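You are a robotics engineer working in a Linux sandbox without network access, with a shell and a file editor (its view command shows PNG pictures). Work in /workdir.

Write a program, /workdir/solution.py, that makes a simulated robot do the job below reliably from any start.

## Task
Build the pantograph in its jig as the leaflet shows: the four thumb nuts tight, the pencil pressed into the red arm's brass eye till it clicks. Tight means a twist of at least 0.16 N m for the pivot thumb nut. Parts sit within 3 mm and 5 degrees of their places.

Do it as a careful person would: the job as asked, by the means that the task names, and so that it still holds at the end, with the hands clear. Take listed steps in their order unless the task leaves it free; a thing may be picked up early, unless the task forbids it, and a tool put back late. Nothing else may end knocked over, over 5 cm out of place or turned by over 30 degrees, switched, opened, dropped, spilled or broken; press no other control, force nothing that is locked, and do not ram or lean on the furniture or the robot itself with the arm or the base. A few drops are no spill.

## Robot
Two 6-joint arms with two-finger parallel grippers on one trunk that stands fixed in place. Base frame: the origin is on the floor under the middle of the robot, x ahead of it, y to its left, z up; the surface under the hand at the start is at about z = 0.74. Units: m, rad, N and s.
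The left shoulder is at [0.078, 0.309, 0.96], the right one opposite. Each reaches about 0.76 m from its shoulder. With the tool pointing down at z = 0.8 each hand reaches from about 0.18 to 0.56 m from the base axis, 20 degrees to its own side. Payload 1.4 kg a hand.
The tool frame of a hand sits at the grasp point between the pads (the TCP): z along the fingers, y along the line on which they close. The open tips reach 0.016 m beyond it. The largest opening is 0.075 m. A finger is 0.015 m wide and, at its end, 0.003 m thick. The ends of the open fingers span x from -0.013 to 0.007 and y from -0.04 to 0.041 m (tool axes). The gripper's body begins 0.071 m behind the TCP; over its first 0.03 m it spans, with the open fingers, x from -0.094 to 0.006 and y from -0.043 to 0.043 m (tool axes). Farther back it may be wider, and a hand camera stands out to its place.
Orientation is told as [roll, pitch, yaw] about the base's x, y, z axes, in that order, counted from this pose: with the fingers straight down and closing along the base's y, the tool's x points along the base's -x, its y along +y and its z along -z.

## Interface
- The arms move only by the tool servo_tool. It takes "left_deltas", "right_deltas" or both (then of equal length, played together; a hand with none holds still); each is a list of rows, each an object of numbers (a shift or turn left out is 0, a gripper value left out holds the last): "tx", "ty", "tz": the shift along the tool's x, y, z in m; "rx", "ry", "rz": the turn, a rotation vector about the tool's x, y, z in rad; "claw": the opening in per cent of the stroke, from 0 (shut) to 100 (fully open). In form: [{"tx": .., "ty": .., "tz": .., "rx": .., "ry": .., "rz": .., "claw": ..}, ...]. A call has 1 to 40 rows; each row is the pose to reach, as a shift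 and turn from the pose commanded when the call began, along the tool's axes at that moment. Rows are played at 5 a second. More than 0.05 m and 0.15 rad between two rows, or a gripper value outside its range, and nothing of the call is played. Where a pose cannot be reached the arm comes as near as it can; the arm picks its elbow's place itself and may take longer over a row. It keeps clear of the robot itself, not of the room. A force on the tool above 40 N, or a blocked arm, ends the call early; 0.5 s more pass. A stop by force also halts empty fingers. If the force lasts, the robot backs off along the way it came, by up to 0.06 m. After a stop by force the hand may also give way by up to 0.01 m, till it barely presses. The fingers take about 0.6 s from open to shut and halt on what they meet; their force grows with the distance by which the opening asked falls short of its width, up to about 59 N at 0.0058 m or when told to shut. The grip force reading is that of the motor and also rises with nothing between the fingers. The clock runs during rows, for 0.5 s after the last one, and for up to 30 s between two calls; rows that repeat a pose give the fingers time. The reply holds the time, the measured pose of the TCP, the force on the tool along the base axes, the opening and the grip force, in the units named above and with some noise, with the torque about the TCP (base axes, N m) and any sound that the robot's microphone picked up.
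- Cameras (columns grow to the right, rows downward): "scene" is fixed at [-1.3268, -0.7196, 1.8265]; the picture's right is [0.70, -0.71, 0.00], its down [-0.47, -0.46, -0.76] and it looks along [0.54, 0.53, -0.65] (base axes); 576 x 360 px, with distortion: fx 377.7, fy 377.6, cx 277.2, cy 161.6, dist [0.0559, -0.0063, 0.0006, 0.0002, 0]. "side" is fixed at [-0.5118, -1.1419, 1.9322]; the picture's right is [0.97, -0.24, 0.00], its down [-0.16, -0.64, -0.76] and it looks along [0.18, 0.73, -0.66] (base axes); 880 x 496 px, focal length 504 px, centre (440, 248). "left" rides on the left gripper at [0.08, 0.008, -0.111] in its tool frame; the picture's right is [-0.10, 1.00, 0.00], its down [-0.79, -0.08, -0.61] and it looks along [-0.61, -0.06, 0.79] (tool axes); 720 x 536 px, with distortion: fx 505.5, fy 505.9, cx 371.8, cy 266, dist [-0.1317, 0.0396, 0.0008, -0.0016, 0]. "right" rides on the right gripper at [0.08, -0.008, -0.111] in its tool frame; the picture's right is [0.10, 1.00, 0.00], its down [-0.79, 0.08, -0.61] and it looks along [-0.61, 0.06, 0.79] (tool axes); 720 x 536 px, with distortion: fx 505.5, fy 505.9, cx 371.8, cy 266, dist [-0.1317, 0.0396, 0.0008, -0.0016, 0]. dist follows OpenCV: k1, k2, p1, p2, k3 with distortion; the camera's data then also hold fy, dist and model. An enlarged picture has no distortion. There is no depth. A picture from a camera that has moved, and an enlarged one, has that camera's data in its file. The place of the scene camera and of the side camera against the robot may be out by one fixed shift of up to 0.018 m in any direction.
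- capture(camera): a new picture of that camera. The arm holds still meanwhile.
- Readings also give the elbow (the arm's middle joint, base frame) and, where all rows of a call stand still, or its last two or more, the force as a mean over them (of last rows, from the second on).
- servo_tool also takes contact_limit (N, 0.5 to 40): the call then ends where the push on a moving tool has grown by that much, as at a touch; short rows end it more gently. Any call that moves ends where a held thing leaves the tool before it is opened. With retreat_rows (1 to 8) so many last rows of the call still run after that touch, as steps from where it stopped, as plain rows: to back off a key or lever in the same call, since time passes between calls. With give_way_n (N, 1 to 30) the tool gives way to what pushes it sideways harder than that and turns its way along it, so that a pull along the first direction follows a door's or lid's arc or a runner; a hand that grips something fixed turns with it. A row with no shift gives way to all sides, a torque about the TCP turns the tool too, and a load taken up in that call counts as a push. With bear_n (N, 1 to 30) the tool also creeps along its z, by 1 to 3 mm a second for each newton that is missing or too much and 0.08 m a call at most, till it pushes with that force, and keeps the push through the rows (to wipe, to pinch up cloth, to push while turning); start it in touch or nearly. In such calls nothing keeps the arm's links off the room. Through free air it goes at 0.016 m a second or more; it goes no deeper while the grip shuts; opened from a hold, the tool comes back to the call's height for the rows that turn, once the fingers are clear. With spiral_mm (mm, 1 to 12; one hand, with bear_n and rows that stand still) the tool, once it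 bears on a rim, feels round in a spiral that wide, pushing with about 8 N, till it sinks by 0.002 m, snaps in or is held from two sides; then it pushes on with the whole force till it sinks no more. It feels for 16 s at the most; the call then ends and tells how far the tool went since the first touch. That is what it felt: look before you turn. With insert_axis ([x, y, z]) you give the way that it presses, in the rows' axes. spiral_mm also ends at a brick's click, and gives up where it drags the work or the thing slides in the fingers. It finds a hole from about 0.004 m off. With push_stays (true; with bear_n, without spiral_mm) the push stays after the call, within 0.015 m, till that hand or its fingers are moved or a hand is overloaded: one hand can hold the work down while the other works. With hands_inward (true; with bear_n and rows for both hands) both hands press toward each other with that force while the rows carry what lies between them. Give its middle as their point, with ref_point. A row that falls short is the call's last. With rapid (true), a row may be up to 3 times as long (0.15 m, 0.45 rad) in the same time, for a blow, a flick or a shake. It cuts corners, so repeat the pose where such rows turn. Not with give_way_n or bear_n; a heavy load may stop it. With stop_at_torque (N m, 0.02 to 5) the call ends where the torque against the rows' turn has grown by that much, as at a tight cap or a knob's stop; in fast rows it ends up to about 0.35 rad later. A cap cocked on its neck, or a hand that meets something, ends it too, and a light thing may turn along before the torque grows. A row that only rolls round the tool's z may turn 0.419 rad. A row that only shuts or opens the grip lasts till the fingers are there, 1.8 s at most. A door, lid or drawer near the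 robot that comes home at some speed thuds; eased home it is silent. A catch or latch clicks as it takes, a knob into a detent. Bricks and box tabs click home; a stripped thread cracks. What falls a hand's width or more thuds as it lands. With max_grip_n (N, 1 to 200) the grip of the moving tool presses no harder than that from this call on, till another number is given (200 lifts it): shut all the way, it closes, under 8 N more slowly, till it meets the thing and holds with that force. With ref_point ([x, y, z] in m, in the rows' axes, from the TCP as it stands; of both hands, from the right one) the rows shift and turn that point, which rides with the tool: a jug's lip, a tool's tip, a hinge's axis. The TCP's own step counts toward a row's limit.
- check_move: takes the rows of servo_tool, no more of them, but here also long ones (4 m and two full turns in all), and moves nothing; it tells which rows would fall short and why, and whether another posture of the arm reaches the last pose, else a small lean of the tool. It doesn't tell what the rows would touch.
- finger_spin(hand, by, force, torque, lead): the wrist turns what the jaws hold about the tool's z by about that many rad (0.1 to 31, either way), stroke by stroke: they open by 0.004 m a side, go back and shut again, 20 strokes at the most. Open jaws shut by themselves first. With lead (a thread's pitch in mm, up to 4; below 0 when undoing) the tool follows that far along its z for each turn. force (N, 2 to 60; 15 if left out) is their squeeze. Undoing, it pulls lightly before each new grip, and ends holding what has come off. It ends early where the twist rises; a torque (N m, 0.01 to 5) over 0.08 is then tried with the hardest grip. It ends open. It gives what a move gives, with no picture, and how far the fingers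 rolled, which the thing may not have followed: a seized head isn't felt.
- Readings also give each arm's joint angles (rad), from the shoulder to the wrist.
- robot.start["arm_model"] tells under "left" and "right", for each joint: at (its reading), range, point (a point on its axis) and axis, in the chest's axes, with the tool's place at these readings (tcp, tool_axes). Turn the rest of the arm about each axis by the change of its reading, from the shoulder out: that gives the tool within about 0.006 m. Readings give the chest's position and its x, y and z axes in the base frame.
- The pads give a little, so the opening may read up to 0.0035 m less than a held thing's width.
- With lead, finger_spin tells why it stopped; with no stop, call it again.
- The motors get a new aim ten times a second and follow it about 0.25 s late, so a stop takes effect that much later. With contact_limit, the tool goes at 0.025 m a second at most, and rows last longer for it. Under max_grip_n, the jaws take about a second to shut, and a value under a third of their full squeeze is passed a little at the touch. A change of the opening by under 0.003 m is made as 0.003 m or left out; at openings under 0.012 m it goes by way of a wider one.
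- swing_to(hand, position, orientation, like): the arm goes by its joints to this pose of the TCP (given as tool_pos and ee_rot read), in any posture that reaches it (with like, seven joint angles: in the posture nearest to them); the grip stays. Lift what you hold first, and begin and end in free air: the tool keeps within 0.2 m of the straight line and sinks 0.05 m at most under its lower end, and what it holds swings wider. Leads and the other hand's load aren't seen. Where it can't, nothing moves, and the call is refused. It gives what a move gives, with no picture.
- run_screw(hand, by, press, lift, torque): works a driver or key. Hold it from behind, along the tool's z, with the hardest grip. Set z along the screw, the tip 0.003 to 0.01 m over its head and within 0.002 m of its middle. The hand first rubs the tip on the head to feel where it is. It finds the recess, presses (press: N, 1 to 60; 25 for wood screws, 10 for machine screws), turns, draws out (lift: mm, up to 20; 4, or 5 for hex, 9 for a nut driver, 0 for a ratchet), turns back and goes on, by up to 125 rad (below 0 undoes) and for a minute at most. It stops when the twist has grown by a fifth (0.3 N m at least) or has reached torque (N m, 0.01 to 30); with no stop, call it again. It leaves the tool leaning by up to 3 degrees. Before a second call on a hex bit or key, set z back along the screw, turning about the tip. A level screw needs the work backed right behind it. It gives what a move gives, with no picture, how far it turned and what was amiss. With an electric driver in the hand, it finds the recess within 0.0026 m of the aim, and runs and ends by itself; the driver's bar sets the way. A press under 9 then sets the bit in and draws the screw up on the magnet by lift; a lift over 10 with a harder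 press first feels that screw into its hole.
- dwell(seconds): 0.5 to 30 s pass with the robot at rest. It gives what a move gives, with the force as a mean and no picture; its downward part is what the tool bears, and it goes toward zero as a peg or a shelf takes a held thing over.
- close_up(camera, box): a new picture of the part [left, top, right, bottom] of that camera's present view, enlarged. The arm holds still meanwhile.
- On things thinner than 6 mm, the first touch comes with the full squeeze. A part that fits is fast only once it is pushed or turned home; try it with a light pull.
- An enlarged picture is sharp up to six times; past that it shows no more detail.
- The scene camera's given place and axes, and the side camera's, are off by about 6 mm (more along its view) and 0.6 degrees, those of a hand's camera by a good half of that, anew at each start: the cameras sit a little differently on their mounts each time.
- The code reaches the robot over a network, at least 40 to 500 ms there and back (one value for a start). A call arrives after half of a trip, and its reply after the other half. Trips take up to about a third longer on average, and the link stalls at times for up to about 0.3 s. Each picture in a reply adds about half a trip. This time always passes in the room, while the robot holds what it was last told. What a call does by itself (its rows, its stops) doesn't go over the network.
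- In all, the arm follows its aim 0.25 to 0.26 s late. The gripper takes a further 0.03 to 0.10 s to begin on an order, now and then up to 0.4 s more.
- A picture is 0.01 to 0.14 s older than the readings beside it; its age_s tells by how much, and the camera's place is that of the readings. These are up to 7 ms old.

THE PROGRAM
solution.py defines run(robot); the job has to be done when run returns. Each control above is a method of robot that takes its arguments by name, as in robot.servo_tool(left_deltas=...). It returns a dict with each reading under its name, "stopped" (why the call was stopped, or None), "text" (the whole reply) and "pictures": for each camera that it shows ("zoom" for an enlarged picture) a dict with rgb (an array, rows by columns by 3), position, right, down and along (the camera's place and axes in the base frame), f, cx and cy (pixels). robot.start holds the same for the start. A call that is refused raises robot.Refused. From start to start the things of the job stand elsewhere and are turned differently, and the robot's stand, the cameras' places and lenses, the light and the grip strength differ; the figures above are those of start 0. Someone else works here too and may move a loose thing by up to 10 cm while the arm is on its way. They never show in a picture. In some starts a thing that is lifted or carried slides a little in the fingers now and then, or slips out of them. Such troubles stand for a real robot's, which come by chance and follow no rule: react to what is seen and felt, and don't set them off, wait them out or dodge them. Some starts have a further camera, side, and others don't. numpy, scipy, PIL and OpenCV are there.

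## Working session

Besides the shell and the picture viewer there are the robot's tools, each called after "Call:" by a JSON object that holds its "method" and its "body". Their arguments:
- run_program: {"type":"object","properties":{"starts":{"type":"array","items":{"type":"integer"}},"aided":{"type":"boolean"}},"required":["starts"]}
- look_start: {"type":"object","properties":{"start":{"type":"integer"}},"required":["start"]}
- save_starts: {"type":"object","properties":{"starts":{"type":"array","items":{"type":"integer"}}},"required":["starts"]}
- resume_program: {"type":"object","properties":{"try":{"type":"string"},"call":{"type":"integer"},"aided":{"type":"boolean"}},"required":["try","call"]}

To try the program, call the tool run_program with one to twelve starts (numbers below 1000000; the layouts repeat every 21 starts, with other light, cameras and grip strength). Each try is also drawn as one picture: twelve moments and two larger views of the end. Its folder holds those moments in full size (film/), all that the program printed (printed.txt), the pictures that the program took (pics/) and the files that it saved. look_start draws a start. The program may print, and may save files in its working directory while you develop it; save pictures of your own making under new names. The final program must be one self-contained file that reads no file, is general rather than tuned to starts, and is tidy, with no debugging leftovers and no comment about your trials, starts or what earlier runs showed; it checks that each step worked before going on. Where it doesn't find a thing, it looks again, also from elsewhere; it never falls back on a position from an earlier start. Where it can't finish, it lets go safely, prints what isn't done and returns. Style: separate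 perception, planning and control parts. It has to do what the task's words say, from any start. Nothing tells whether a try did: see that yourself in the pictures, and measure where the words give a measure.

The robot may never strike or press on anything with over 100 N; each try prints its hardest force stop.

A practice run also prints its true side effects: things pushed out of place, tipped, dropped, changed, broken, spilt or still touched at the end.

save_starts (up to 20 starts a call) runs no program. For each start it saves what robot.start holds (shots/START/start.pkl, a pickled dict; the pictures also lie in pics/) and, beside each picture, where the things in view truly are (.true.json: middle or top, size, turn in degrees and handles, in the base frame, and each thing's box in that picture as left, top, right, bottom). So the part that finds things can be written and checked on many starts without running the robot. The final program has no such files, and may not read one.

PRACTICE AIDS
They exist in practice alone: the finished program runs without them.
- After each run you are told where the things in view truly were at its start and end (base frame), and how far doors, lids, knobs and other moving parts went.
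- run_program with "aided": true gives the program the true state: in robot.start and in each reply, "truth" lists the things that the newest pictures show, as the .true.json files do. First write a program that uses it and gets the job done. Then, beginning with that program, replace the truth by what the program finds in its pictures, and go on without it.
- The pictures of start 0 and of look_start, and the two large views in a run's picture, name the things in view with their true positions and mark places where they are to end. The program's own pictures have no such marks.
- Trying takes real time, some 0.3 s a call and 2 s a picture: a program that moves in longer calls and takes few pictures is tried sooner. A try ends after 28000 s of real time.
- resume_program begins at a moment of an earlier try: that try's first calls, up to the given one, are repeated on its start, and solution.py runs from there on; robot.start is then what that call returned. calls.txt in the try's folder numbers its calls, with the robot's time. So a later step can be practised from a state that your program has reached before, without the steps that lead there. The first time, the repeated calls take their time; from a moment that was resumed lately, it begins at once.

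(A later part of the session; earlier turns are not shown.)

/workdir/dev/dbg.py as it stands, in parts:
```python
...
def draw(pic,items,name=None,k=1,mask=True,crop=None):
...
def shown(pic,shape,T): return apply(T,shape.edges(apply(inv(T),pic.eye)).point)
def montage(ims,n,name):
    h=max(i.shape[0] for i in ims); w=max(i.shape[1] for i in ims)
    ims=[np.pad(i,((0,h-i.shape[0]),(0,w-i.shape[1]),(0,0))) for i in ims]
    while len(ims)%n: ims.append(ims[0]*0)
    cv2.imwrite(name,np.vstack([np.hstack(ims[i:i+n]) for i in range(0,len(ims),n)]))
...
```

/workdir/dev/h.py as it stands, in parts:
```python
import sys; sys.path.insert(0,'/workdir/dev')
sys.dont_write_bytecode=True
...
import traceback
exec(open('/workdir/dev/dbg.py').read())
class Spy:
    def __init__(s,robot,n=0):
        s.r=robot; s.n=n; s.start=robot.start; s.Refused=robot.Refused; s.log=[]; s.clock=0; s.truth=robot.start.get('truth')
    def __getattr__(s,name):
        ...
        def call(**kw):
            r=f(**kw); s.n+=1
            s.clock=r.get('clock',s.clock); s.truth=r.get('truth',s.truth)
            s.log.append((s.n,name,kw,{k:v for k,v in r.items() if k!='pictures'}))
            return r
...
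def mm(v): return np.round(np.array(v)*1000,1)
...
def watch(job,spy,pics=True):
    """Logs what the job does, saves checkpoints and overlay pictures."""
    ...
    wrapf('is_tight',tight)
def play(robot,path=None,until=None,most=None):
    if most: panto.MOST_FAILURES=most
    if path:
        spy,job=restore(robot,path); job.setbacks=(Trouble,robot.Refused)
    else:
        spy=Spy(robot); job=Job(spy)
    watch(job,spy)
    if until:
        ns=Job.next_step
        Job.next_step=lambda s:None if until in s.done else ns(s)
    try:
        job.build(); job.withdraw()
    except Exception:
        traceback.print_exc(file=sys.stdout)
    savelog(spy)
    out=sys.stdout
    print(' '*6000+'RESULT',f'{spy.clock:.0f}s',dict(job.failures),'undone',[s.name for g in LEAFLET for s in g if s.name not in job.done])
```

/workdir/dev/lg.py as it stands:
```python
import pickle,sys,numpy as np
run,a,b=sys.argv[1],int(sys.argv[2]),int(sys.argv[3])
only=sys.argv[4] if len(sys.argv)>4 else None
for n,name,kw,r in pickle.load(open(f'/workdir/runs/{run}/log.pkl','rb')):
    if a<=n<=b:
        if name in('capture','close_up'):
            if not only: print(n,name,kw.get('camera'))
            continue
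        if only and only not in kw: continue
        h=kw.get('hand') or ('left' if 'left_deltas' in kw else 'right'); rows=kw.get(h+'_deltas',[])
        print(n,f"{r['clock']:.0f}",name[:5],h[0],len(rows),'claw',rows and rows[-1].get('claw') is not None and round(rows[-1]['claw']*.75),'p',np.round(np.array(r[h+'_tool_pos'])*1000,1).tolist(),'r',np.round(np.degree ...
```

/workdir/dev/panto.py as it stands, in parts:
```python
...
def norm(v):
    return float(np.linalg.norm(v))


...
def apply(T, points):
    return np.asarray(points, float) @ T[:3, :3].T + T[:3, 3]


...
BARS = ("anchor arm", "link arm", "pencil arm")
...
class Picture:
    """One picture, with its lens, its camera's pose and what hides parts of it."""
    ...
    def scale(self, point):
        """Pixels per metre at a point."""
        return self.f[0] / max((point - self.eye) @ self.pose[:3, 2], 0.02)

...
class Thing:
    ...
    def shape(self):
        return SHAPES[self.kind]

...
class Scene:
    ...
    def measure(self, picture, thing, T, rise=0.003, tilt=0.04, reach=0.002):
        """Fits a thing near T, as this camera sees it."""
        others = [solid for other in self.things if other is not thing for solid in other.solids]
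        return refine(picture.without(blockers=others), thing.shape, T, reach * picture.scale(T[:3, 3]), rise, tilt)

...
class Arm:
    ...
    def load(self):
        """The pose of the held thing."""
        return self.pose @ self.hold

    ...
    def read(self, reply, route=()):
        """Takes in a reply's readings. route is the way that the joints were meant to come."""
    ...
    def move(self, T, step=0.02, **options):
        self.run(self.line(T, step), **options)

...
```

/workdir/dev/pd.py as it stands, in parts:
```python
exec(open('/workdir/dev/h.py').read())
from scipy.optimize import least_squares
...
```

```bash
cd /workdir; mkdir -p dev/v043; cp dev/panto.py dev/v043/; cp -r src dev/v043/src
python - <<'E'
s=open('dev/h.py').read()
s=s.replace("s.r=robot; s.n=n;","s.r=robot; s.n=n; s.npic=0;")
s=s.replace("r=f(**kw); s.n+=1\n","r=f(**kw); s.n+=1; s.npic+=name in('capture','close_up')\n")
s=s.replace("def play(robot,path=None","""def dump_cases(job,spy):
    \"\"\"Saves the state at each perception call, to be run again offline.\"\"\"
    import zlib
    os.makedirs('cases',exist_ok=True)
    def put(tag,pic,**kw):
        saved=[(a.robot,a.last_picture) for a in job.arms]; sb=job.setbacks; job.setbacks=None
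        for a in job.arms: a.robot=a.last_picture=None
        d=dict(kw,job=job,n=spy.n,npic=spy.npic,tag=tag,pose=pic and pic.pose,hidden=pic and pic.hidden)
        open(f'cases/{spy.n:04d}_{tag}.z','wb').write(zlib.compress(pickle.dumps(d),1))
        for a,(r,l) in zip(job.arms,saved): a.robot,a.last_picture=r,l
        job.setbacks=sb
    def hook(cls,name,f):
        g=getattr(cls,name)
        def h(*a,**k): f(*a,**k); return g(*a,**k)
        h.orig=getattr(g,'orig',g); setattr(cls,name,h)
    hook(Scene,'search',lambda s,arm,pic,kinds,*a,**k:put('search',pic,arm=arm,kinds=tuple(kinds),caller=sys._getframe(2).f_code.co_name))
    hook(Scene,'measure',lambda s,pic,t,T,*a,**k:put('measure',pic,thing=t,T=T,args=a))
    hook(Scene,'measure_seated',lambda s,pic,t,T,*a,**k:put('seated',pic,thing=t,T=T))
    hook(panto,'locate_held',lambda arm,data:put('held',None,arm=arm))
def case(run,n,tag=''):
    import zlib,types
    f=n if isinstance(n,str) else glob.glob(f'/workdir/runs/{run}/cases/{n:04d}_{tag}*.z')[0]
    c=types.SimpleNamespace(**pickle.loads(zlib.decompress(open(f,'rb').read())))
    c.run=run; c.data=load_pic(pic_files(run)[c.npic-1]); c.scene=c.job.scene
    if c.pose is not None: c.pic=Picture(c.data,c.pose); c.pic.hidden=c.hidden
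    return c
def pic_files(run): return sorted((f for f in glob.glob(f'/workdir/runs/{run}/pics/*.png') if not os.path.basename(f).startswith('000_')),key=lambda f:int(os.path.basename(f).split('_')[0]))
def load_pic(f):
    d=json.load(open(f[:-4]+'.json')); d['rgb']=cv2.imread(f)[...,::-1].copy(); return d
def play(robot,path=None""")
s=s.replace("    watch(job,spy)\n    if until","    watch(job,spy); dump_cases(job,spy)\n    if until")
open('dev/h.py','w').write(s)
E
cat > dev/replay.py <<'E'
import sys,shutil
exec(open('/workdir/dev/h.py').read())
run=sys.argv[1]; s=run.split('start')[1]
class Fake:
    class Refused(Exception): pass
    def __init__(me):
        me.start=pickle.load(open(f'/workdir/shots/{s}/start.pkl','rb')); me.L=pickle.load(open(f'/workdir/runs/{run}/log.pkl','rb')); me.k=0; me.p=0; me.files=pic_files(run)
    def __getattr__(me,name):
        if name.startswith('__'): raise AttributeError(name)
        def f(**kw):
            if me.k>=len(me.L): raise SystemExit('end of log')
            n,nm,k0,r=me.L[me.k]
            if nm!=name:
                if name=='swing_to': raise me.Refused()
                raise SystemExit(f'diverged at {n}: {nm} vs {name}')
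            me.k+=1; r=dict(r)
            if name in('capture','close_up'):
                r['pictures']={kw['camera'] if name=='capture' else 'zoom':load_pic(me.files[me.p])}; me.p+=1
            return r
        return f
os.makedirs(f'/tmp/rp/{run}',exist_ok=True); os.chdir(f'/tmp/rp/{run}')
try: play(Fake(),most=4)
finally:
    shutil.rmtree(f'/workdir/runs/{run}/cases',ignore_errors=True); shutil.move('cases',f'/workdir/runs/{run}/cases')
E
export OMP_NUM_THREADS=1 OPENBLAS_NUM_THREADS=1; time python dev/replay.py 043_start2 | cut -c1-120 | tail -8
```

```text
[251 473s]  inspect: not seen pivot post [ 739.4 -100.2  758.8] True
left: the pivot post cannot be brought to its place
[251 473s] REGROUP [('right', None, 0.075)]
[ck 252 call 252 t=477]
[252 477s] STEP left
[254 479s]  inspect: not seen pivot post [ 739.4 -100.2  758.8] True
left: the pivot post cannot be brought to its place
                                                                                                                        
real	1m0.703s
user	1m0.509s
sys	0m0.420s
```

```bash
cd /workdir; export OMP_NUM_THREADS=1 OPENBLAS_NUM_THREADS=1; mkdir -p /tmp/v043; cp dev/h.py dev/replay.py dev/v043/; sed -i "s#sys.path.insert(0,'/workdir/dev')#sys.path.insert(0,'/workdir/dev/v043')#" dev/v043/h.py; sed -i "s#/workdir/dev/h.py#/workdir/dev/v043/h.py#" dev/v043/replay.py
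(for s in 4 5 6 8 10 1 3 9 11 0 7; do echo 043_start$s; done | xargs -P 2 -I{} sh -c 'python dev/v043/replay.py {} > /tmp/v043/{}.txt 2>&1') > /dev/null 2>&1 &
cat > dev/c1.py <<'E'
exec(open('/workdir/dev/h.py').read())
run=sys.argv[1]; ims=[]
for n in map(int,sys.argv[2:]):
    c=case(run,n); S=c.scene
    items=[(shown(c.pic,t.shape,t.pose),(0,0,255)) for t in S.things if t.kind not in BARS]
    im=draw(c.pic,items); cv2.putText(im,f'{n} {c.tag}',(5,20),0,0.7,(0,255,255),2); ims.append(im)
    print(n,c.tag,mm(c.pic.eye))
montage(ims,2,'/tmp/c1.png')
E
python dev/c1.py 043_start2 172 182 187 251
```

```text
172 search [ 452.  -118.8  856.9]
182 measure [619.3 -22.9 881.1]
187 search [ 466.7 -139.6  858.6]
251 search [ 542.  -167.8  775.6]
```

View /tmp/c1.png

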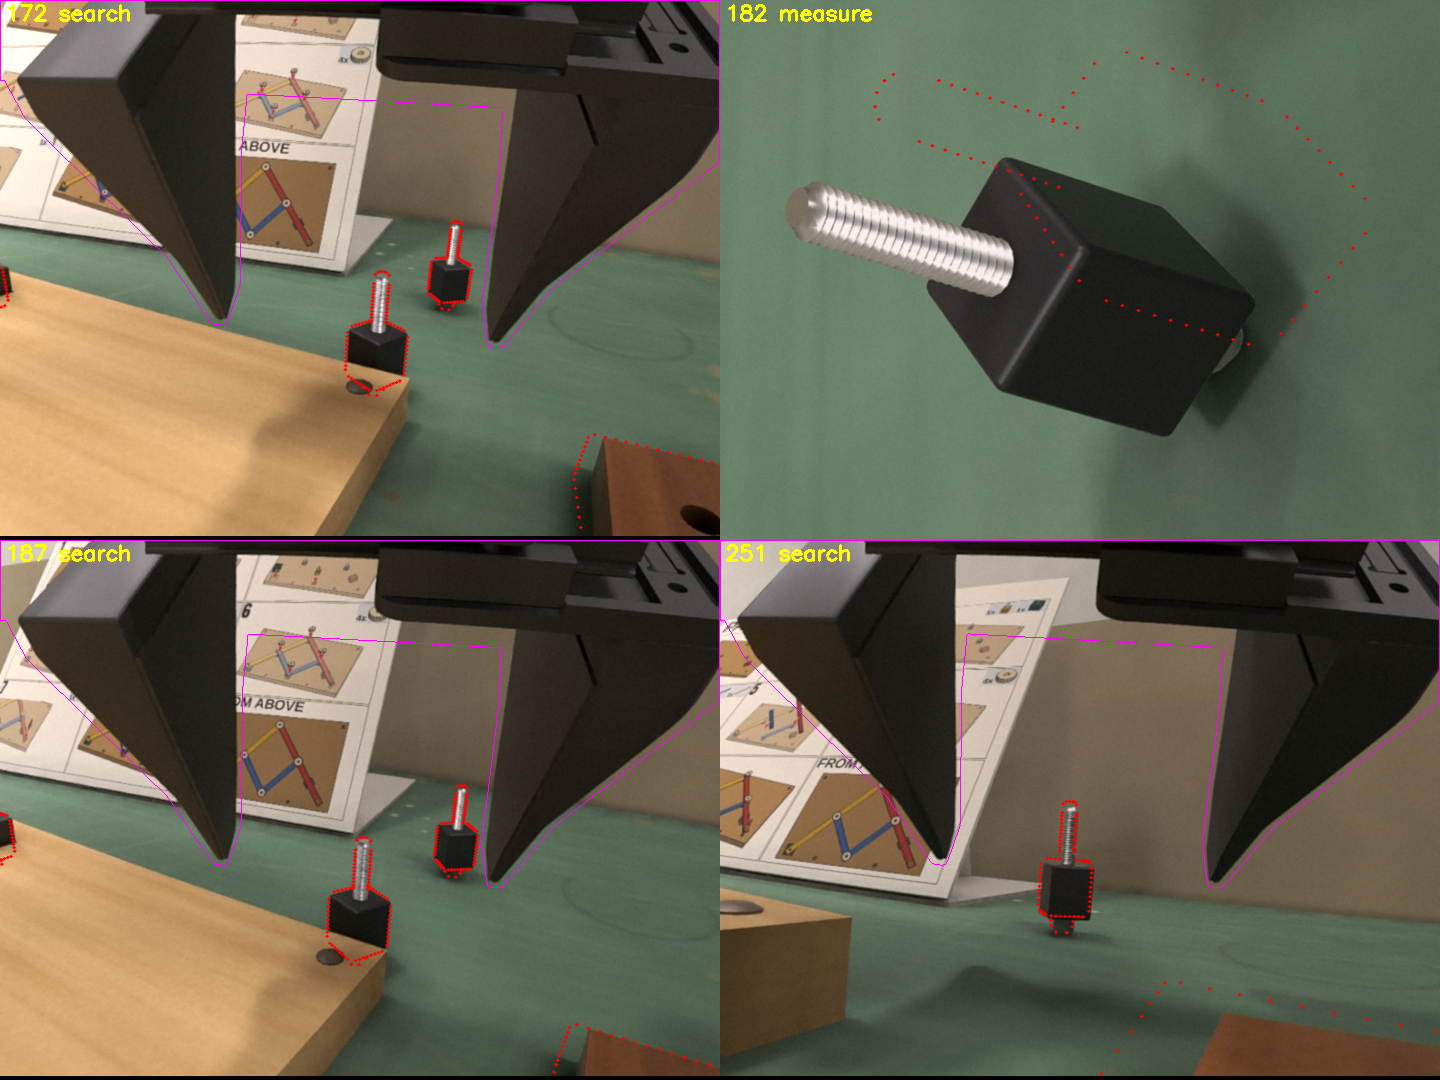

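```bash
cd /workdir; cat > dev/m1.py <<'E'
import re,glob,sys,cv2,numpy as np
exec(open('/workdir/dev/dbg.py').read())
pat,tag,lim,out=sys.argv[1],sys.argv[2],float(sys.argv[3]),[]
skip=int(sys.argv[4]) if len(sys.argv)>4 else 0
word={'meas':'measure','seat':'seated','hold':'hold'}[tag]
for d in sorted(glob.glob(f'/workdir/runs/{pat}')):
    for l in open(d+'/printed.txt'):
        m=re.match(r'\[(\d+) \d+s\]   '+word+r' ([a-z ]*?) ?([\d.]+) (\d+) ',l)
        if m and float(m[3])<lim: out.append((d,int(m[1]),m[2],m[3]))
print(len(out)); ims=[]
for d,n,k,s in out[skip:skip+20]:
    im=cv2.imread(f'{d}/o/{n:04d}_{tag}.jpg'); im=cv2.resize(im,(360,270),interpolation=cv2.INTER_AREA)
    cv2.putText(im,f"{d.split('start')[1]}:{n} {k} {s}",(5,16),0,0.55,(0,255,255),2); ims.append(im)
montage(ims,5,'/tmp/c1.png')
E
python dev/m1.py '043_*' meas 0.56
```

```text
33
```

View /tmp/c1.png

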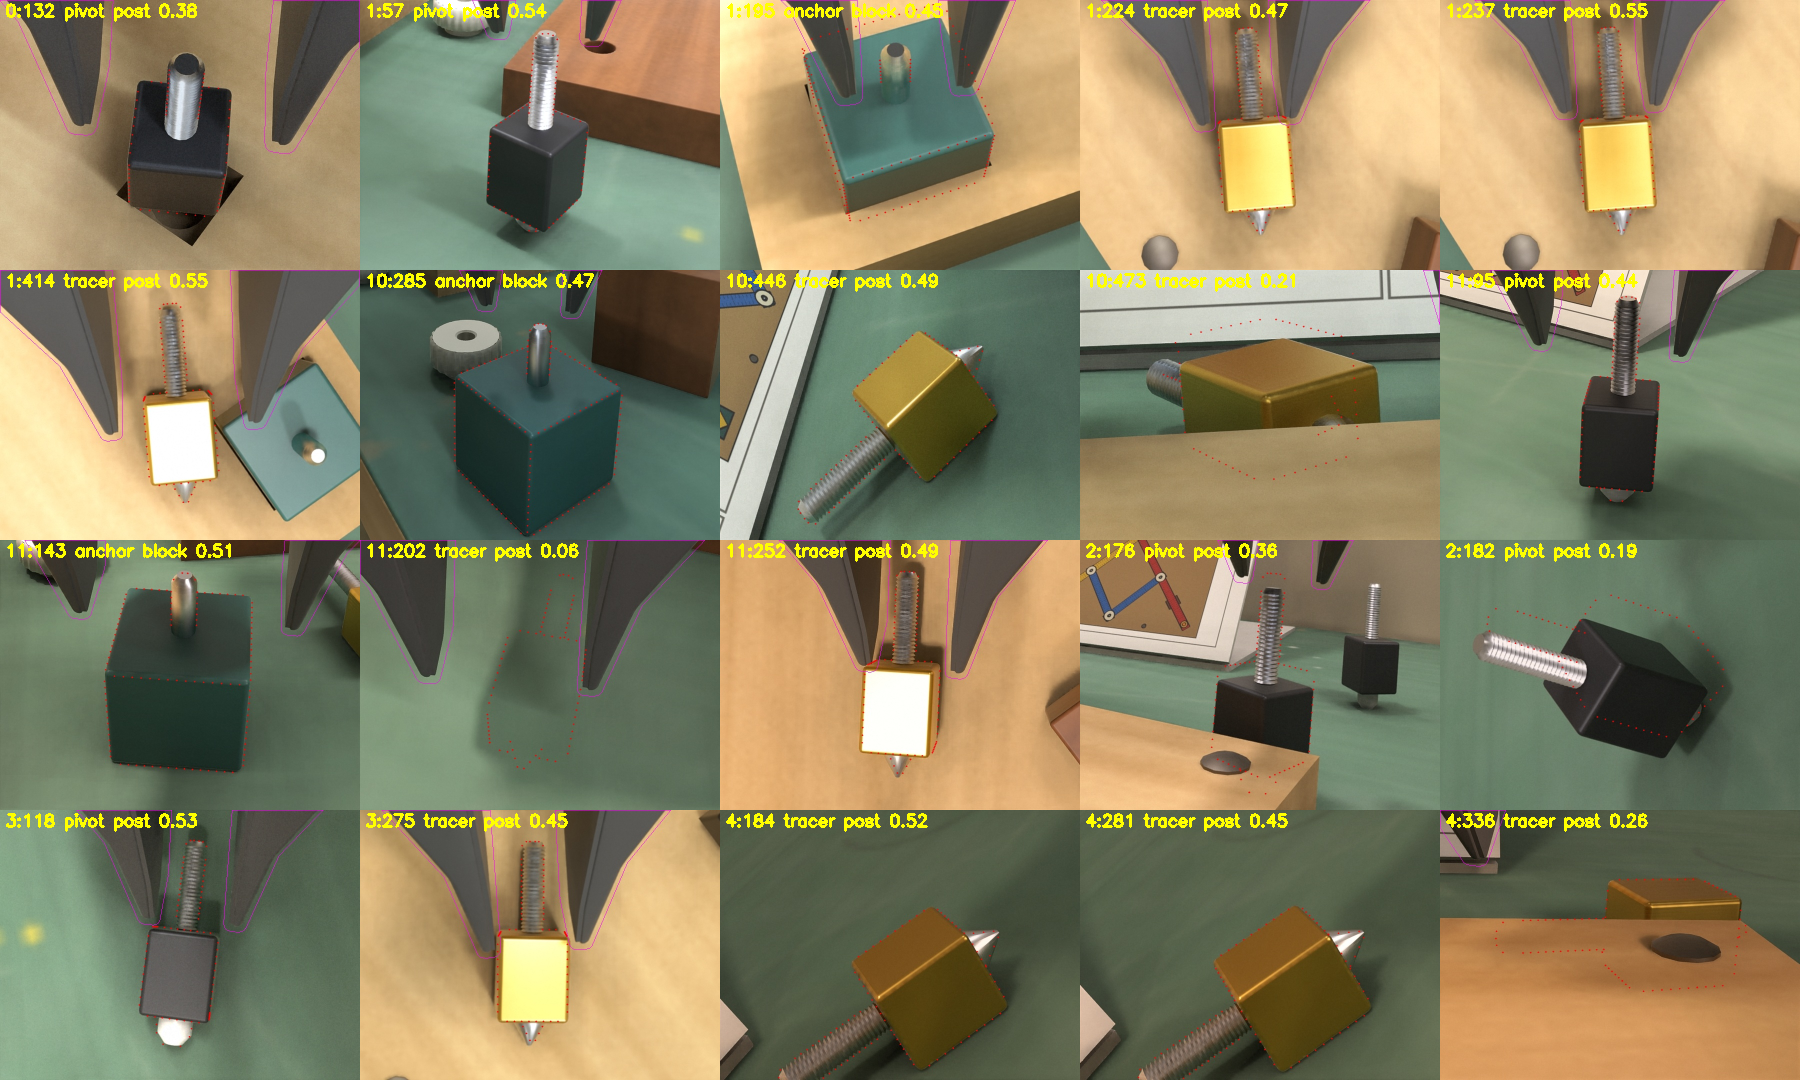

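```bash
cd /workdir; sleep 420; tail -qn1 /tmp/v043/*.txt | cut -c1-60; ls -d runs/043*/cases | wc -l; cat src/15_shapes.py | sed -n 60,152p
```

```text
[189 345s] STEP tracer
                                                            
                                                            
                                                            
                                                            
                                                            
                                                            
                                                            
[191 336s] STEP tracer
                                                            
                                                            
10
            axis, first, second = np.eye(3)[k], a * np.eye(3)[i], b * np.eye(3)[j]
            middle = self.centre + (first + second) * core
            facing = [(eye - middle) @ side > self.rounding for side in (first, second)]
            if facing[0] != facing[1]:
                out, colour = unit(np.cross(axis, eye - middle)), self.colour
                out *= np.sign(out @ (first + second))
            elif facing[0] and self.creases:
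                out, colour = unit(first + second), ANY
            else:
                continue
            middle = middle + out * self.rounding
            inward = -out if facing[0] != facing[1] else first - second
            count = int(np.clip(core[k] / 0.001, 3, 30))
            parts.append(line_edges(middle - axis * core[k], middle + axis * core[k], inward, count, colour,
                                    min(0.25, 0.0008 / core[k])))
        return join(parts)


class Round:
    """A cylinder or cone about the z axis. ends tells which of its two rims show as edges."""

    def __init__(self, stuff, bottom, top, lower, upper=None, colour=ANY, ends=(True, True), creases=False):
        self.stuff = stuff
        self.rims = ((bottom, lower), (top, lower if upper is None else upper))
        self.colour, self.ends, self.creases = colour, ends, creases
        self.solid = Solid(np.vstack([ring_edges(Z * z, max(r, 1e-4), 12).point for z, r in self.rims]))

    def edges(self, eye):
        (bottom, lower), (top, upper) = self.rims
        slope = (upper - lower) / (top - bottom)
        limit = (lower + slope * (eye[2] - bottom)) / max(norm(eye[:2]), 1e-6)
        parts = [line_edges(X, Y, Z, 0)]
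        if abs(limit) < 1:
            for side in (-1, 1):
                out = level(heading(eye) + side * np.arccos(limit))
                parts.append(line_edges(Z * bottom + out * lower, Z * top + out * upper, -out,
                                        int(np.clip((top - bottom) / 0.0018, 1, 20)), self.colour, 0.15))
        for (z, radius), sign, shown in zip(self.rims, (-1, 1), self.ends):
            if shown:
                ring = ring_edges(Z * z, radius, int(np.clip(radius / 0.0004, 8, 36)), self.colour)
                wall = -ring.inward @ level(heading(eye)) > limit
                if (eye[2] - z) * sign > 0:
                    parts.append(some(ring, ~wall | self.creases))
                else:
                    parts.append(some(ring._replace(inward=ring.inward * 0.1 - sign * Z), wall))
        return join(parts)


class Mark:
    """A round hole or rim in a top face."""
    solid = None

    def __init__(self, centre, radius):
        self.centre = np.array(centre, float)
        self.ring = ring_edges(self.centre, radius, int(np.clip(radius / 0.0003, 14, 36)))

    def edges(self, eye):
        return some(self.ring, np.full(len(self.ring.point), unit(eye - self.centre)[2] > 0.2))


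def skin(solid, spacing):
    """Points all over a body's surface."""
    points = []
    for triangle in solid.corners[ConvexHull(solid.corners).simplices]:
        count = int(np.linalg.norm(triangle - np.roll(triangle, 1, 0), axis=1).max() / spacing * 1.5) + 1
        points += [np.array([i, j, count - i - j]) @ triangle / count for i in range(count + 1) for j in range(count + 1 - i)]
    points = np.vstack([solid.corners, points])
    first = np.unique(np.round(points / spacing), axis=0, return_index=True)[1]
    return points[np.union1d(first, np.arange(len(solid.corners)))]


class Shape:
    """Pieces that make up a thing. Its true edges may lie off theirs by the roughness."""

    def __init__(self, *pieces, roughness=0.00012):
        self.pieces, self.roughness = pieces, roughness
        self.solids = [piece.solid for piece in pieces if piece.solid]
        self.corners = np.vstack([solid.corners for solid in self.solids])
        self.skin = np.vstack([skin(solid, 0.006) for solid in self.solids])
        self.middle = (self.corners.min(0) + self.corners.max(0)) / 2

    def edges(self, eye):
        parts = []
        for piece in self.pieces:
            edges = piece.edges(eye)
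            for solid in self.solids:
                if solid is not piece.solid:
                    edges = some(edges, ~solid.hides(edges.point, eye, -0.0002))
            parts.append(edges)
        return join(parts)

    def at(self, T):
        return [solid.at(T) for solid in self.solids]
```

```bash
cd /workdir; export OMP_NUM_THREADS=1 OPENBLAS_NUM_THREADS=1; cat > dev/c2.py <<'E'
exec(open('/workdir/dev/h.py').read())
def shrunk(c,S):
    sc=c.pic.scale(c.T[:3,3]); k=min(1,S/sc)
    if k>0.95: return c.pic
    d=dict(c.data); d['rgb']=cv2.resize(c.data['rgb'],None,fx=k,fy=k,interpolation=cv2.INTER_AREA)
    for key in('f','fy','cx','cy'):
        if key in d: d[key]=d[key]*k
    p=Picture(d,c.pose); p.hidden=cv2.resize(c.hidden,(p.width,p.height),interpolation=cv2.INTER_NEAREST); return p
import collections
R=collections.defaultdict(list)
for f in sorted(glob.glob('/workdir/runs/043_*/cases/*_measure.z')):
    run=f.split('/')[3]; c=case(run,f)
    if c.thing.kind in BARS: continue
    fits=[c.scene.measure(shrunk(c,S),c.thing,c.T,*c.args) for S in (1e9,6000,4000,2800)]
    sup=[f.support for f in fits]; d=[norm(apply(f.pose,c.thing.shape.middle)-apply(fits[0].pose,c.thing.shape.middle))*1000 for f in fits[1:]]
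    R[c.thing.kind].append(sup+d)
    if sup[0]<0.56 or max(d)>1.5: print(run[9:],c.n,c.thing.kind[:6],int(c.pic.scale(c.T[:3,3])),np.round(np.array(sup)*100).astype(int),np.round(d,1))
np.set_printoptions(precision=2)
for k,v in R.items(): print(k,len(v),np.median(v,0))
E
python dev/c2.py
```

```text
0 105 pivot  7735 [72 69 80 78] [0.6 0.6 2.1]
0 132 pivot  9555 [38 54 53 67] [0.8 3.2 2.9]
0 141 pivot  8343 [78 82 74 78] [0.1 1.2 1.6]
0 170 anchor 7699 [95 57 69 87] [2.5 2.4 2.1]
0 195 tracer 9396 [64 72 63 79] [0.2 2.3 1.6]
0 501 thumb  13305 [81 84 84 84] [1.  1.5 1.5]
1 57 pivot  7845 [54 70 79 84] [0.4 1.3 2.3]
1 195 anchor 8198 [45 51 55 69] [0.1 0.5 1.7]
1 204 tracer 9683 [65 71 66 70] [0.7 3.1 2.7]
1 224 tracer 7721 [47 60 63 69] [0.2 0.2 0.3]
1 237 tracer 7725 [55 52 61 61] [0.1 0.3 0.3]
1 414 tracer 7662 [55 71 65 64] [1.4 0.3 0.8]
10 285 anchor 7082 [47 44 76 77] [0.4 0.5 0.3]
10 294 anchor 7457 [76 78 60 79] [0.2 1.8 1.6]
10 446 tracer 8797 [49 59 73 78] [0.6 0.5 0.3]
10 473 tracer 14780 [21 24 22 28] [2.1 1.1 2.4]
10 517 tracer 7745 [62 73 74 67] [2.  1.3 1.2]
10 895 thumb  15304 [68 65 63 63] [0.8 0.1 2.5]
10 946 thumb  12931 [72 70 62 77] [0.5 1.7 1. ]
11 68 pivot  8086 [71 68 68 71] [0.3 4.2 5.8]
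11 95 pivot  7889 [44 48 65 77] [0.4 0.9 0.8]
11 143 anchor 7638 [51 62 68 75] [0.1 0.1 0.2]
11 202 tracer 9529 [ 6 15 27 14] [2.7 2.8 2.3]
11 252 tracer 7602 [49 51 74 82] [0.1 0.3 0.7]
11 484 thumb  14099 [75 71 73 70] [0.2 1.5 2.1]
2 176 pivot  7864 [36 30 33 37] [4.1 2.3 1.9]
2 182 pivot  9687 [19 27 24 35] [0.4 1.6 2.8]
3 118 pivot  7679 [53 61 71 86] [0.3 0.2 0.9]
3 180 anchor 8040 [81 79 76 83] [1.5 1.8 3.4]
3 228 tracer 13308 [84 71 84 98] [4.  3.7 3.4]
3 275 tracer 7537 [45 50 59 80] [1.1 1.2 0.8]
3 476 thumb  14551 [82 87 79 79] [0.7 1.7 2.5]
4 184 tracer 9586 [52 62 62 73] [0.2 1.8 1.7]
4 196 tracer 10531 [75 38 57 68] [1.9 2.9 2.5]
4 281 tracer 9604 [45 60 70 80] [0.1 0.5 1.1]
4 303 tracer 9465 [70 89 90 80] [0.2 1.1 1.7]
4 319 tracer 9604 [75 90 90 81] [0.1 1.5 2.5]
4 336 tracer 9569 [26 31 42 47] [1.4 2.4 1.5]
4 345 tracer 9583 [33 36 40 41] [0.7 1.5 2.3]
5 109 pivot  8047 [75 85 79 62] [0.4 0.5 2. ]
5 201 anchor 8174 [21 29 36 50] [2.4 1.1 0.9]
5 238 tracer 7933 [47 39 38 45] [1.2 0.5 0.9]
5 247 tracer 12804 [53 61 53 68] [1.1 1.2 0.7]
5 269 tracer 10563 [67 65 80 85] [4.1 4.3 3.3]
5 288 tracer 7764 [46 61 57 70] [0.2 1.8 1. ]
5 417 tracer 7783 [39 58 54 47] [0.7 2.9 0.6]
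5 424 tracer 10793 [17 17 22 21] [1.  0.7 2.2]
6 150 pivot  7555 [20 23 32 52] [0.4 3.7 3.7]
6 195 pivot  7534 [26 31 34 41] [0.7 0.3 0.3]
7 131 pivot  7795 [67 75 73 76] [0.1 2.3 2.1]
7 381 thumb  13909 [82 81 76 85] [0.6 1.4 2. ]
8 164 anchor 8088 [42 41 55 50] [0.6 1.  0.6]
8 593 thumb  13461 [82 77 78 77] [0.9 1.5 1.7]
8 896 thumb  12370 [80 77 81 84] [0.6 1.6 1. ]
8 913 thumb  15217 [43 43 46 56] [0.2 3.  1.8]
9 77 pivot  8042 [48 80 82 95] [0.1 1.  1.5]
9 108 pivot  8285 [57 57 86 84] [1.8 1.6 0.4]
9 212 tracer 7596 [55 66 80 84] [0.2 0.3 0.5]
pivot post 44 [0.76 0.78 0.82 0.83 0.31 0.4  0.6 ]
anchor block 16 [0.75 0.75 0.73 0.82 0.19 0.55 0.88]
tracer post 58 [0.66 0.72 0.81 0.82 0.37 0.6  0.84]
thumb nut 36 [0.79 0.76 0.74 0.8  0.48 0.99 0.94]
pencil in stand 2 [0.9  0.9  0.91 0.93 0.   0.09 0.18]
```

```bash
cd /workdir; dev/pl 043_start8 '1,$' 150 | awk -F'[][ ]' '$2>=905 || $2==""' | grep -v -E '^\[[0-9]+ [0-9]+s\]   (hold|seated)' | head -40; echo; dev/pl 043_start3 '1,$' 150 | grep -v -E '^\[[0-9]+ [0-9]+s\]   (hold|measure|twists)' | awk -F'[][ ]' '($2>=175 && $2<470) || $2~/[a-z]/' | head -64
```

```text
anchor: the anchor block is not where it was
[905 1690s]  inspect: not seen thumb nut [ 716.8 -266.9  749.5] False
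[905 1690s] seek [ 716.8 -266.9  749.5]
[909 1699s]  inspect: not seen thumb nut [ 748.5 -295.7  749.2] True
[909 1699s]  pick thumb nut 0.38 right final 5.5 0.026  [ 744 -298  757] L54 y30 -> [440 130 803] L54 y45
[913 1703s]   measure thumb nut 0.43 37 [33.7 24.3 -1.7] [ 782.2 -271.4  738.3] yaw -7 tilt 1.3
tracer nut: the thumb nut is not where it was
[913 1703s] REGROUP [('right', None, 0.038)]
[914 1705s] STEP tracer nut
[914 1705s] seek [ 748.5 -295.7  749.2]
[918 1712s]  inspect: not seen thumb nut [ 747.2 -294.2  749.3] True
[918 1712s]  pick thumb nut 0.39 right final 9.0 0.026  [ 743 -297  757] L54 y32 -> [440 130 803] L54 y45
[922 1717s]   measure thumb nut 0.68 37 [38.  26.6 -0.2] [ 785.2 -267.6  739.8] yaw 1 tilt 2.2
tracer nut: the right arm was stopped: stopped in row 8 (right hand): the arm was blocked (hand on something outside)
[934 1732s] REGROUP [('right', None, 0.0499)]
[935 1734s] STEP tracer nut
tracer nut: the right arm was stopped: stopped in row 6 (right hand): the force on the tool passed its limit at 40 N 
[939 1740s] REGROUP [('right', None, 0.0749)]
[940 1742s] STEP tracer nut
[942 1746s]  inspect: not seen thumb nut [ 825.1 -109.3  749.3] True
[944 1750s]  inspect: not seen thumb nut [ 785.6 -267.6  749.1] False
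tracer nut: the thumb nut cannot be brought to its place

[176 326s]  pick anchor block 0.67 left final 2.0 0.032  [348 119 776] L2 y-48 -> [413 239 780] L0 y-0
[196 357s]   work [ 17.9 164.4 -18.4] tilt 0.2 [2.3, -0.7, 7.9] 
[200 360s]   seated anchor block 0.91 88 [ 0.9 -0.4 -1. ]
[200 360s] STEP tracer
[204 372s]  pick tracer post 0.65 right RELAY 8.6 0.006  [ 470 -280  757] L10 y-32 -> [439   0 777] L10 y90
[218 400s]   work [ 23.  -75.2   9.1] tilt 90.1 [-0.1, 1.1, 3.5] 
[224 416s]  pick tracer post 0.65 left final 4.7 0.006  [435   9 776] L48 y-89 -> [414  67 795] L44 y90
[250 459s]   work [ 7.3 -7.6 -6.3] tilt 0.6 [-0.3, 1.3, 7.1] 
tracer: the left arm was stopped: stopped in row 20 (left hand): the force on the tool passed its limit at 40 N 
[262 478s] REGROUP [('left', 'tracer post', 0.0039)]
[267 487s]   work [23.7 76.2 26.1] tilt 2.7 [-0.6, 1.1, 3.9] 
[269 490s] STEP tracer
[271 496s]  inspect: not seen tracer post [438.  135.3 778.1] False
[271 496s]  pick tracer post 0.57 left final 3.9 0.006  [462 176 780] L39 y57 -> [404  59 790] L48 y-0
tracer: the tracer post is not where it was
[275 502s] REGROUP [('left', None, 0.0182)]
[276 506s] STEP tracer
[276 506s] seek [448.6 154.  768.9]
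[280 515s]  inspect: not seen tracer post [449.  153.9 768.9] True
[280 515s]  pick tracer post 0.51 left final 6.8 0.006  [466 174 780] L40 y52 -> [404  59 790] L48 y-0
[300 546s]   work [  7.7 -10.   -9.7] tilt 0.4 [-0.1, -0.3, 8.8] 
[304 549s]   seated tracer post 0.82 57 [-0.4  0.1  0.1]
[304 549s] STEP yellow arm
[306 555s]  pick anchor arm 0.69 left final 3.8 0.018  [491 335 768] L35 y-1 -> [541 132 786] L35 y-40
[326 583s]   work [161.3  45.   38.4] tilt 0.6 [-2.3, 0.8, 2.0] 
[333 593s]   work [161.   45.1  39.3] tilt 0.2 [-1.4, 0.7, 2.9] 
[340 603s]   work [163.4  44.5  39.3] tilt 0.8 [-1.2, 1.2, 3.7] 
[348 614s]   work [159.6  44.9  39.3] tilt 0.2 [-2.4, 0.8, 2.6] 
[356 626s]   work [160.   46.4  34.8] tilt 0.4 [-1.9, 1.1, 0.8] 
[361 632s]   seated anchor arm 0.95 63 [-0.1 -0.   0.2]
[361 632s] STEP lower link
[363 637s]  pick link arm 0.8 left final 3.7 0.018  [437 376 772] L1 y-1 -> [445  32 790] L0 y-40
[384 666s]   work [ 52.9 -44.   34.9] tilt 1.1 [-3.1, 2.5, 2.2] 
[398 683s]   work [ 51.9 -43.6  34.8] tilt 0.6 [-2.0, 2.4, 1.8] 
[407 695s]   work [ 55.  -44.6  38.1] tilt 0.4 [-1.3, 0.6, 2.3] 
[412 702s]   seated link arm 0.94 89 [ 1.5 -0.1 -1.7]
[412 702s] STEP red arm
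[414 707s]  pick pencil arm 0.69 left final 4.7 0.018  [493 415 767] L41 y-1 -> [540 -16 791] L41 y40
[429 732s]   work [161.4 -44.8  37.7] tilt 0.1 [-0.5, 1.9, 0.2] 
[437 744s]   work [159.6 -43.3  29.1] tilt 1.4 [-5.3, 5.9, 0.5] 
[442 750s]   seated pencil arm 0.81 59 [ 0.1 -0.2 -0.6]
[442 750s] STEP upper link
[444 756s]  pick link arm 0.84 left final 3.1 0.018  [439 456 769] L10 y-1 -> [446  85 793] L10 y40
[463 783s]   work [53.5 44.5 37. ] tilt 0.8 [-1.4, 0.5, 0.9] 
[468 789s]   seated link arm 0.88 94 [ 0.6  0.3 -0.6]
[468 789s] STEP far nut
far nut: the left arm was stopped: stopped in row 1 (left hand): the arm was blocked (hand on something outside)
far nut: the left arm was stopped: stopped in row 7 (left hand): the force on the tool passed its limit at 40 N 
left nut: the left arm was stopped: stopped in row 6 (left hand): the force on the tool passed its limit at 40 N 
tracer nut: the nut is not down on the arms
tracer nut: the nut is not down on the arms
far nut: the left arm was stopped: stopped in row 14 (left hand): the held thing left the tool
far nut: the left arm was stopped: stopped in row 13 (left hand): the held thing left the tool
RESULT 2515s {'tracer': 2, 'far nut': 4, 'left nut': 1, 'tracer nut': 2} undone ['far nut', 'pencil']
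```

```bash
cd /workdir; dev/pl 043_start3 '1,$' 150 | sed -n '/STEP far nut/,$p' | head -24;  python dev/lg.py 043_start3 249 261 | cut -c1-200;  python dev/lg.py 043_start3 478 492 | cut -c1-200; python dev/c1.py 043_start8 896 909 918 922
```

```text
[468 789s] STEP far nut
[472 799s]  pick thumb nut 0.72 left final 2.9 0.026  [ 447 -204  759] L36 y-61 -> [624  59 805] L35 y-15
[476 805s]   measure thumb nut 0.82 76 [-3.2  0.2  0.5] [ 446.3 -208.5  740.5] yaw -1 tilt 0.4
[484 817s]   hold 0.89 84 [-0.3 -0.3 -2. ] [-0.  -0.9  0. ] 0.0246
[487 819s]   hold 0.93 83 [-0.1 -0.3 -2.3] [ 0. -1. -0.] 0.0246
[494 829s]   work [213.5   0.5  31.4] tilt 1.0 [-0.5, 1.3, 3.2] 
[498 832s]   seated thumb nut 0.67 81 [-0.2  0.4  5.9]
[498 832s]  strokes ('left', array([ 41.,  29., -74.]))
[548 990s]   note left hand out of reach, approached as far as the arm can: row 1 (row 1: the arm can't take that pose from this posture; short by 0.0
far nut: the left arm was stopped: stopped in row 1 (left hand): the arm was blocked (hand on something outside)
[554 997s] REGROUP [('left', None, 0.0501)]
far nut: the left arm was stopped: stopped in row 7 (left hand): the force on the tool passed its limit at 40 N 
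[558 1003s] REGROUP [('left', None, 0.0742)]
left nut: the left arm was stopped: stopped in row 6 (left hand): the force on the tool passed its limit at 40 N 
[562 1009s] REGROUP [('left', None, 0.0742)]
[563 1011s] STEP left nut
[569 1032s]  pick thumb nut 0.66 left final 3.1 0.026  [ 364 -268  759] L35 y-60 -> [517 150 805] L35 y-15
[575 1049s]   measure thumb nut 0.87 83 [-1.7 -2.8  1.6] [ 364.8 -274.5  741.6] yaw -0 tilt 0.4
[584 1063s]   hold 0.87 85 [ 0.3 -0.2 -1.5] [-0.   0.3  0. ] 0.0244
[587 1066s]   hold 0.88 85 [ 0.4 -0.2 -1.6] [-0.   0.2  0. ] 0.0244
[593 1074s]   work [108.1  90.3  38. ] tilt 0.2 [-1.6, 1.2, 5.6] 
[597 1078s]   hold 0.88 85 [ 0.5 -0.2 -1.7] [ 0.   0.2 -0. ] 0.0244
[600 1084s]   work [107.2  90.   37.9] tilt 0.1 [-1.3, 0.8, 5.6] 
[604 1087s]   hold 0.89 85 [ 0.4 -0.2 -1.7] [ 0.1  0.3 -0. ] 0.0244
249 454 servo l 1 claw False p [388.9, 80.7, 811.9] r [-4, 45, 87] F [0.7, 1.5, 0.0] T [0.11, 0.08, -0.01] o 0.0042 58.9  
250 459 servo l 21 claw False p [382.9, 85.1, 800.1] r [-8, 48, 84] F [-0.3, 1.3, 7.1] T [0.05, -0.01, 0.04] o 0.0042 58.9  
251 461 servo l 7 claw False p [380.5, 84.5, 819.8] r [-7, 48, 85] F [1.7, -0.1, -3.0] T [-0.02, -0.04, -0.03] o 0.0042 59.2  
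252 462 servo l 3 claw False p [380.3, 86.2, 817.3] r [-13, 49, 80] F [0.0, 0.4, 0.8] T [0.08, 0.01, 0.01] o 0.0042 59.2  
253 capture left
254 close_up left
255 466 servo l 5 claw False p [381.6, 88.9, 811.9] r [-14, 52, 83] F [0.2, -0.2, 1.1] T [0.05, -0.03, -0.02] o 0.0042 59.6  
256 467 servo l 1 claw False p [382.3, 88.0, 813.7] r [-15, 52, 82] F [-0.4, 0.6, 0.6] T [0.07, 0.02, 0.03] o 0.0042 59.3  
257 468 servo l 1 claw False p [382.0, 87.7, 814.2] r [-14, 53, 82] F [-0.4, 0.1, -0.7] T [0.03, -0.03, 0.05] o 0.0042 58.9  
258 469 servo l 1 claw False p [381.8, 87.4, 813.9] r [-14, 53, 82] F [-0.4, -0.7, -1.5] T [0.05, -0.04, 0.03] o 0.0042 58.9  
259 470 servo l 1 claw False p [381.8, 87.4, 813.9] r [-14, 53, 82] F [-0.2, 0.1, -0.3] T [0.05, -0.04, 0.04] o 0.0042 58.6  
260 474 servo l 21 claw False p [383.3, 86.5, 804.3] r [-7, 50, 88] F [-0.4, 0.0, 3.6] T [0.5, 0.03, 0.26] o 0.0039 59.2  stopped in row 20 (left hand): the force on the tool passed its limit 
261 477 servo l 7 claw False p [380.9, 87.1, 865.9] r [-7, 50, 88] F [1.7, 0.1, -1.7] T [0.05, -0.05, 0.02] o 0.0039 58.8  
478 808 servo l 1 claw False p [416.3, -208.7, 780.8] r [1, -41, -62] F [-0.3, 0.3, -0.4] T [-0.04, -0.03, -0.03] o 0.0381 0.0  
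479 810 servo l 5 claw False p [414.6, -206.8, 774.9] r [1, -41, -62] F [-1.5, 2.5, 2.5] T [0.12, -0.01, 0.03] o 0.0381 0.1  
480 811 servo l 1 claw 0 p [415.0, -206.0, 774.5] r [1, -41, -62] F [-3.7, 6.0, 1.7] T [-0.03, -0.08, 0.03] o 0.0246 58.6  
481 813 servo l 6 claw False p [413.2, -206.6, 820.6] r [1, -41, -62] F [-0.7, -0.6, -2.1] T [-0.06, -0.06, -0.01] o 0.0246 58.7  
482 817 servo l 15 claw False p [602.9, 74.0, 858.1] r [0, -41, -15] F [5.3, -2.5, -0.6] T [0.01, 0.03, -0.04] o 0.0246 59.0  
483 capture left
484 close_up left
485 819 servo l 2 claw False p [601.5, 66.0, 837.4] r [0, -40, -16] F [-5.9, 2.8, 0.3] T [-0.03, 0.02, 0.01] o 0.0246 58.7  
486 capture left
487 close_up left
488 821 servo l 2 claw False p [607.5, 68.0, 840.3] r [0, -41, -16] F [2.0, -2.1, 1.2] T [0.03, 0.05, -0.05] o 0.0246 59.1  
489 822 servo l 1 claw False p [606.5, 67.2, 840.3] r [-1, -41, -14] F [-1.0, 0.0, -0.8] T [0.02, -0.09, -0.09] o 0.0246 58.9  
490 823 servo l 1 claw False p [604.2, 68.1, 839.1] r [-1, -40, -14] F [-0.8, 0.0, -0.8] T [-0.02, -0.05, -0.02] o 0.0246 59.1  
491 824 servo l 1 claw False p [604.1, 67.0, 839.5] r [-1, -40, -15] F [0.0, 0.2, -0.3] T [-0.03, 0.05, -0.02] o 0.0246 58.4  
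492 826 servo l 1 claw False p [604.3, 67.4, 839.5] r [0, -40, -15] F [-2.8, 0.9, -1.7] T [0.0, 0.06, 0.03] o 0.0246 59.0  
896 measure [ 657.7 -381.6  854. ]
909 search [ 561.1 -351.1  833.6]
918 search [ 559.5 -353.9  828.2]
922 measure [ 627.1 -374.6  775. ]
```

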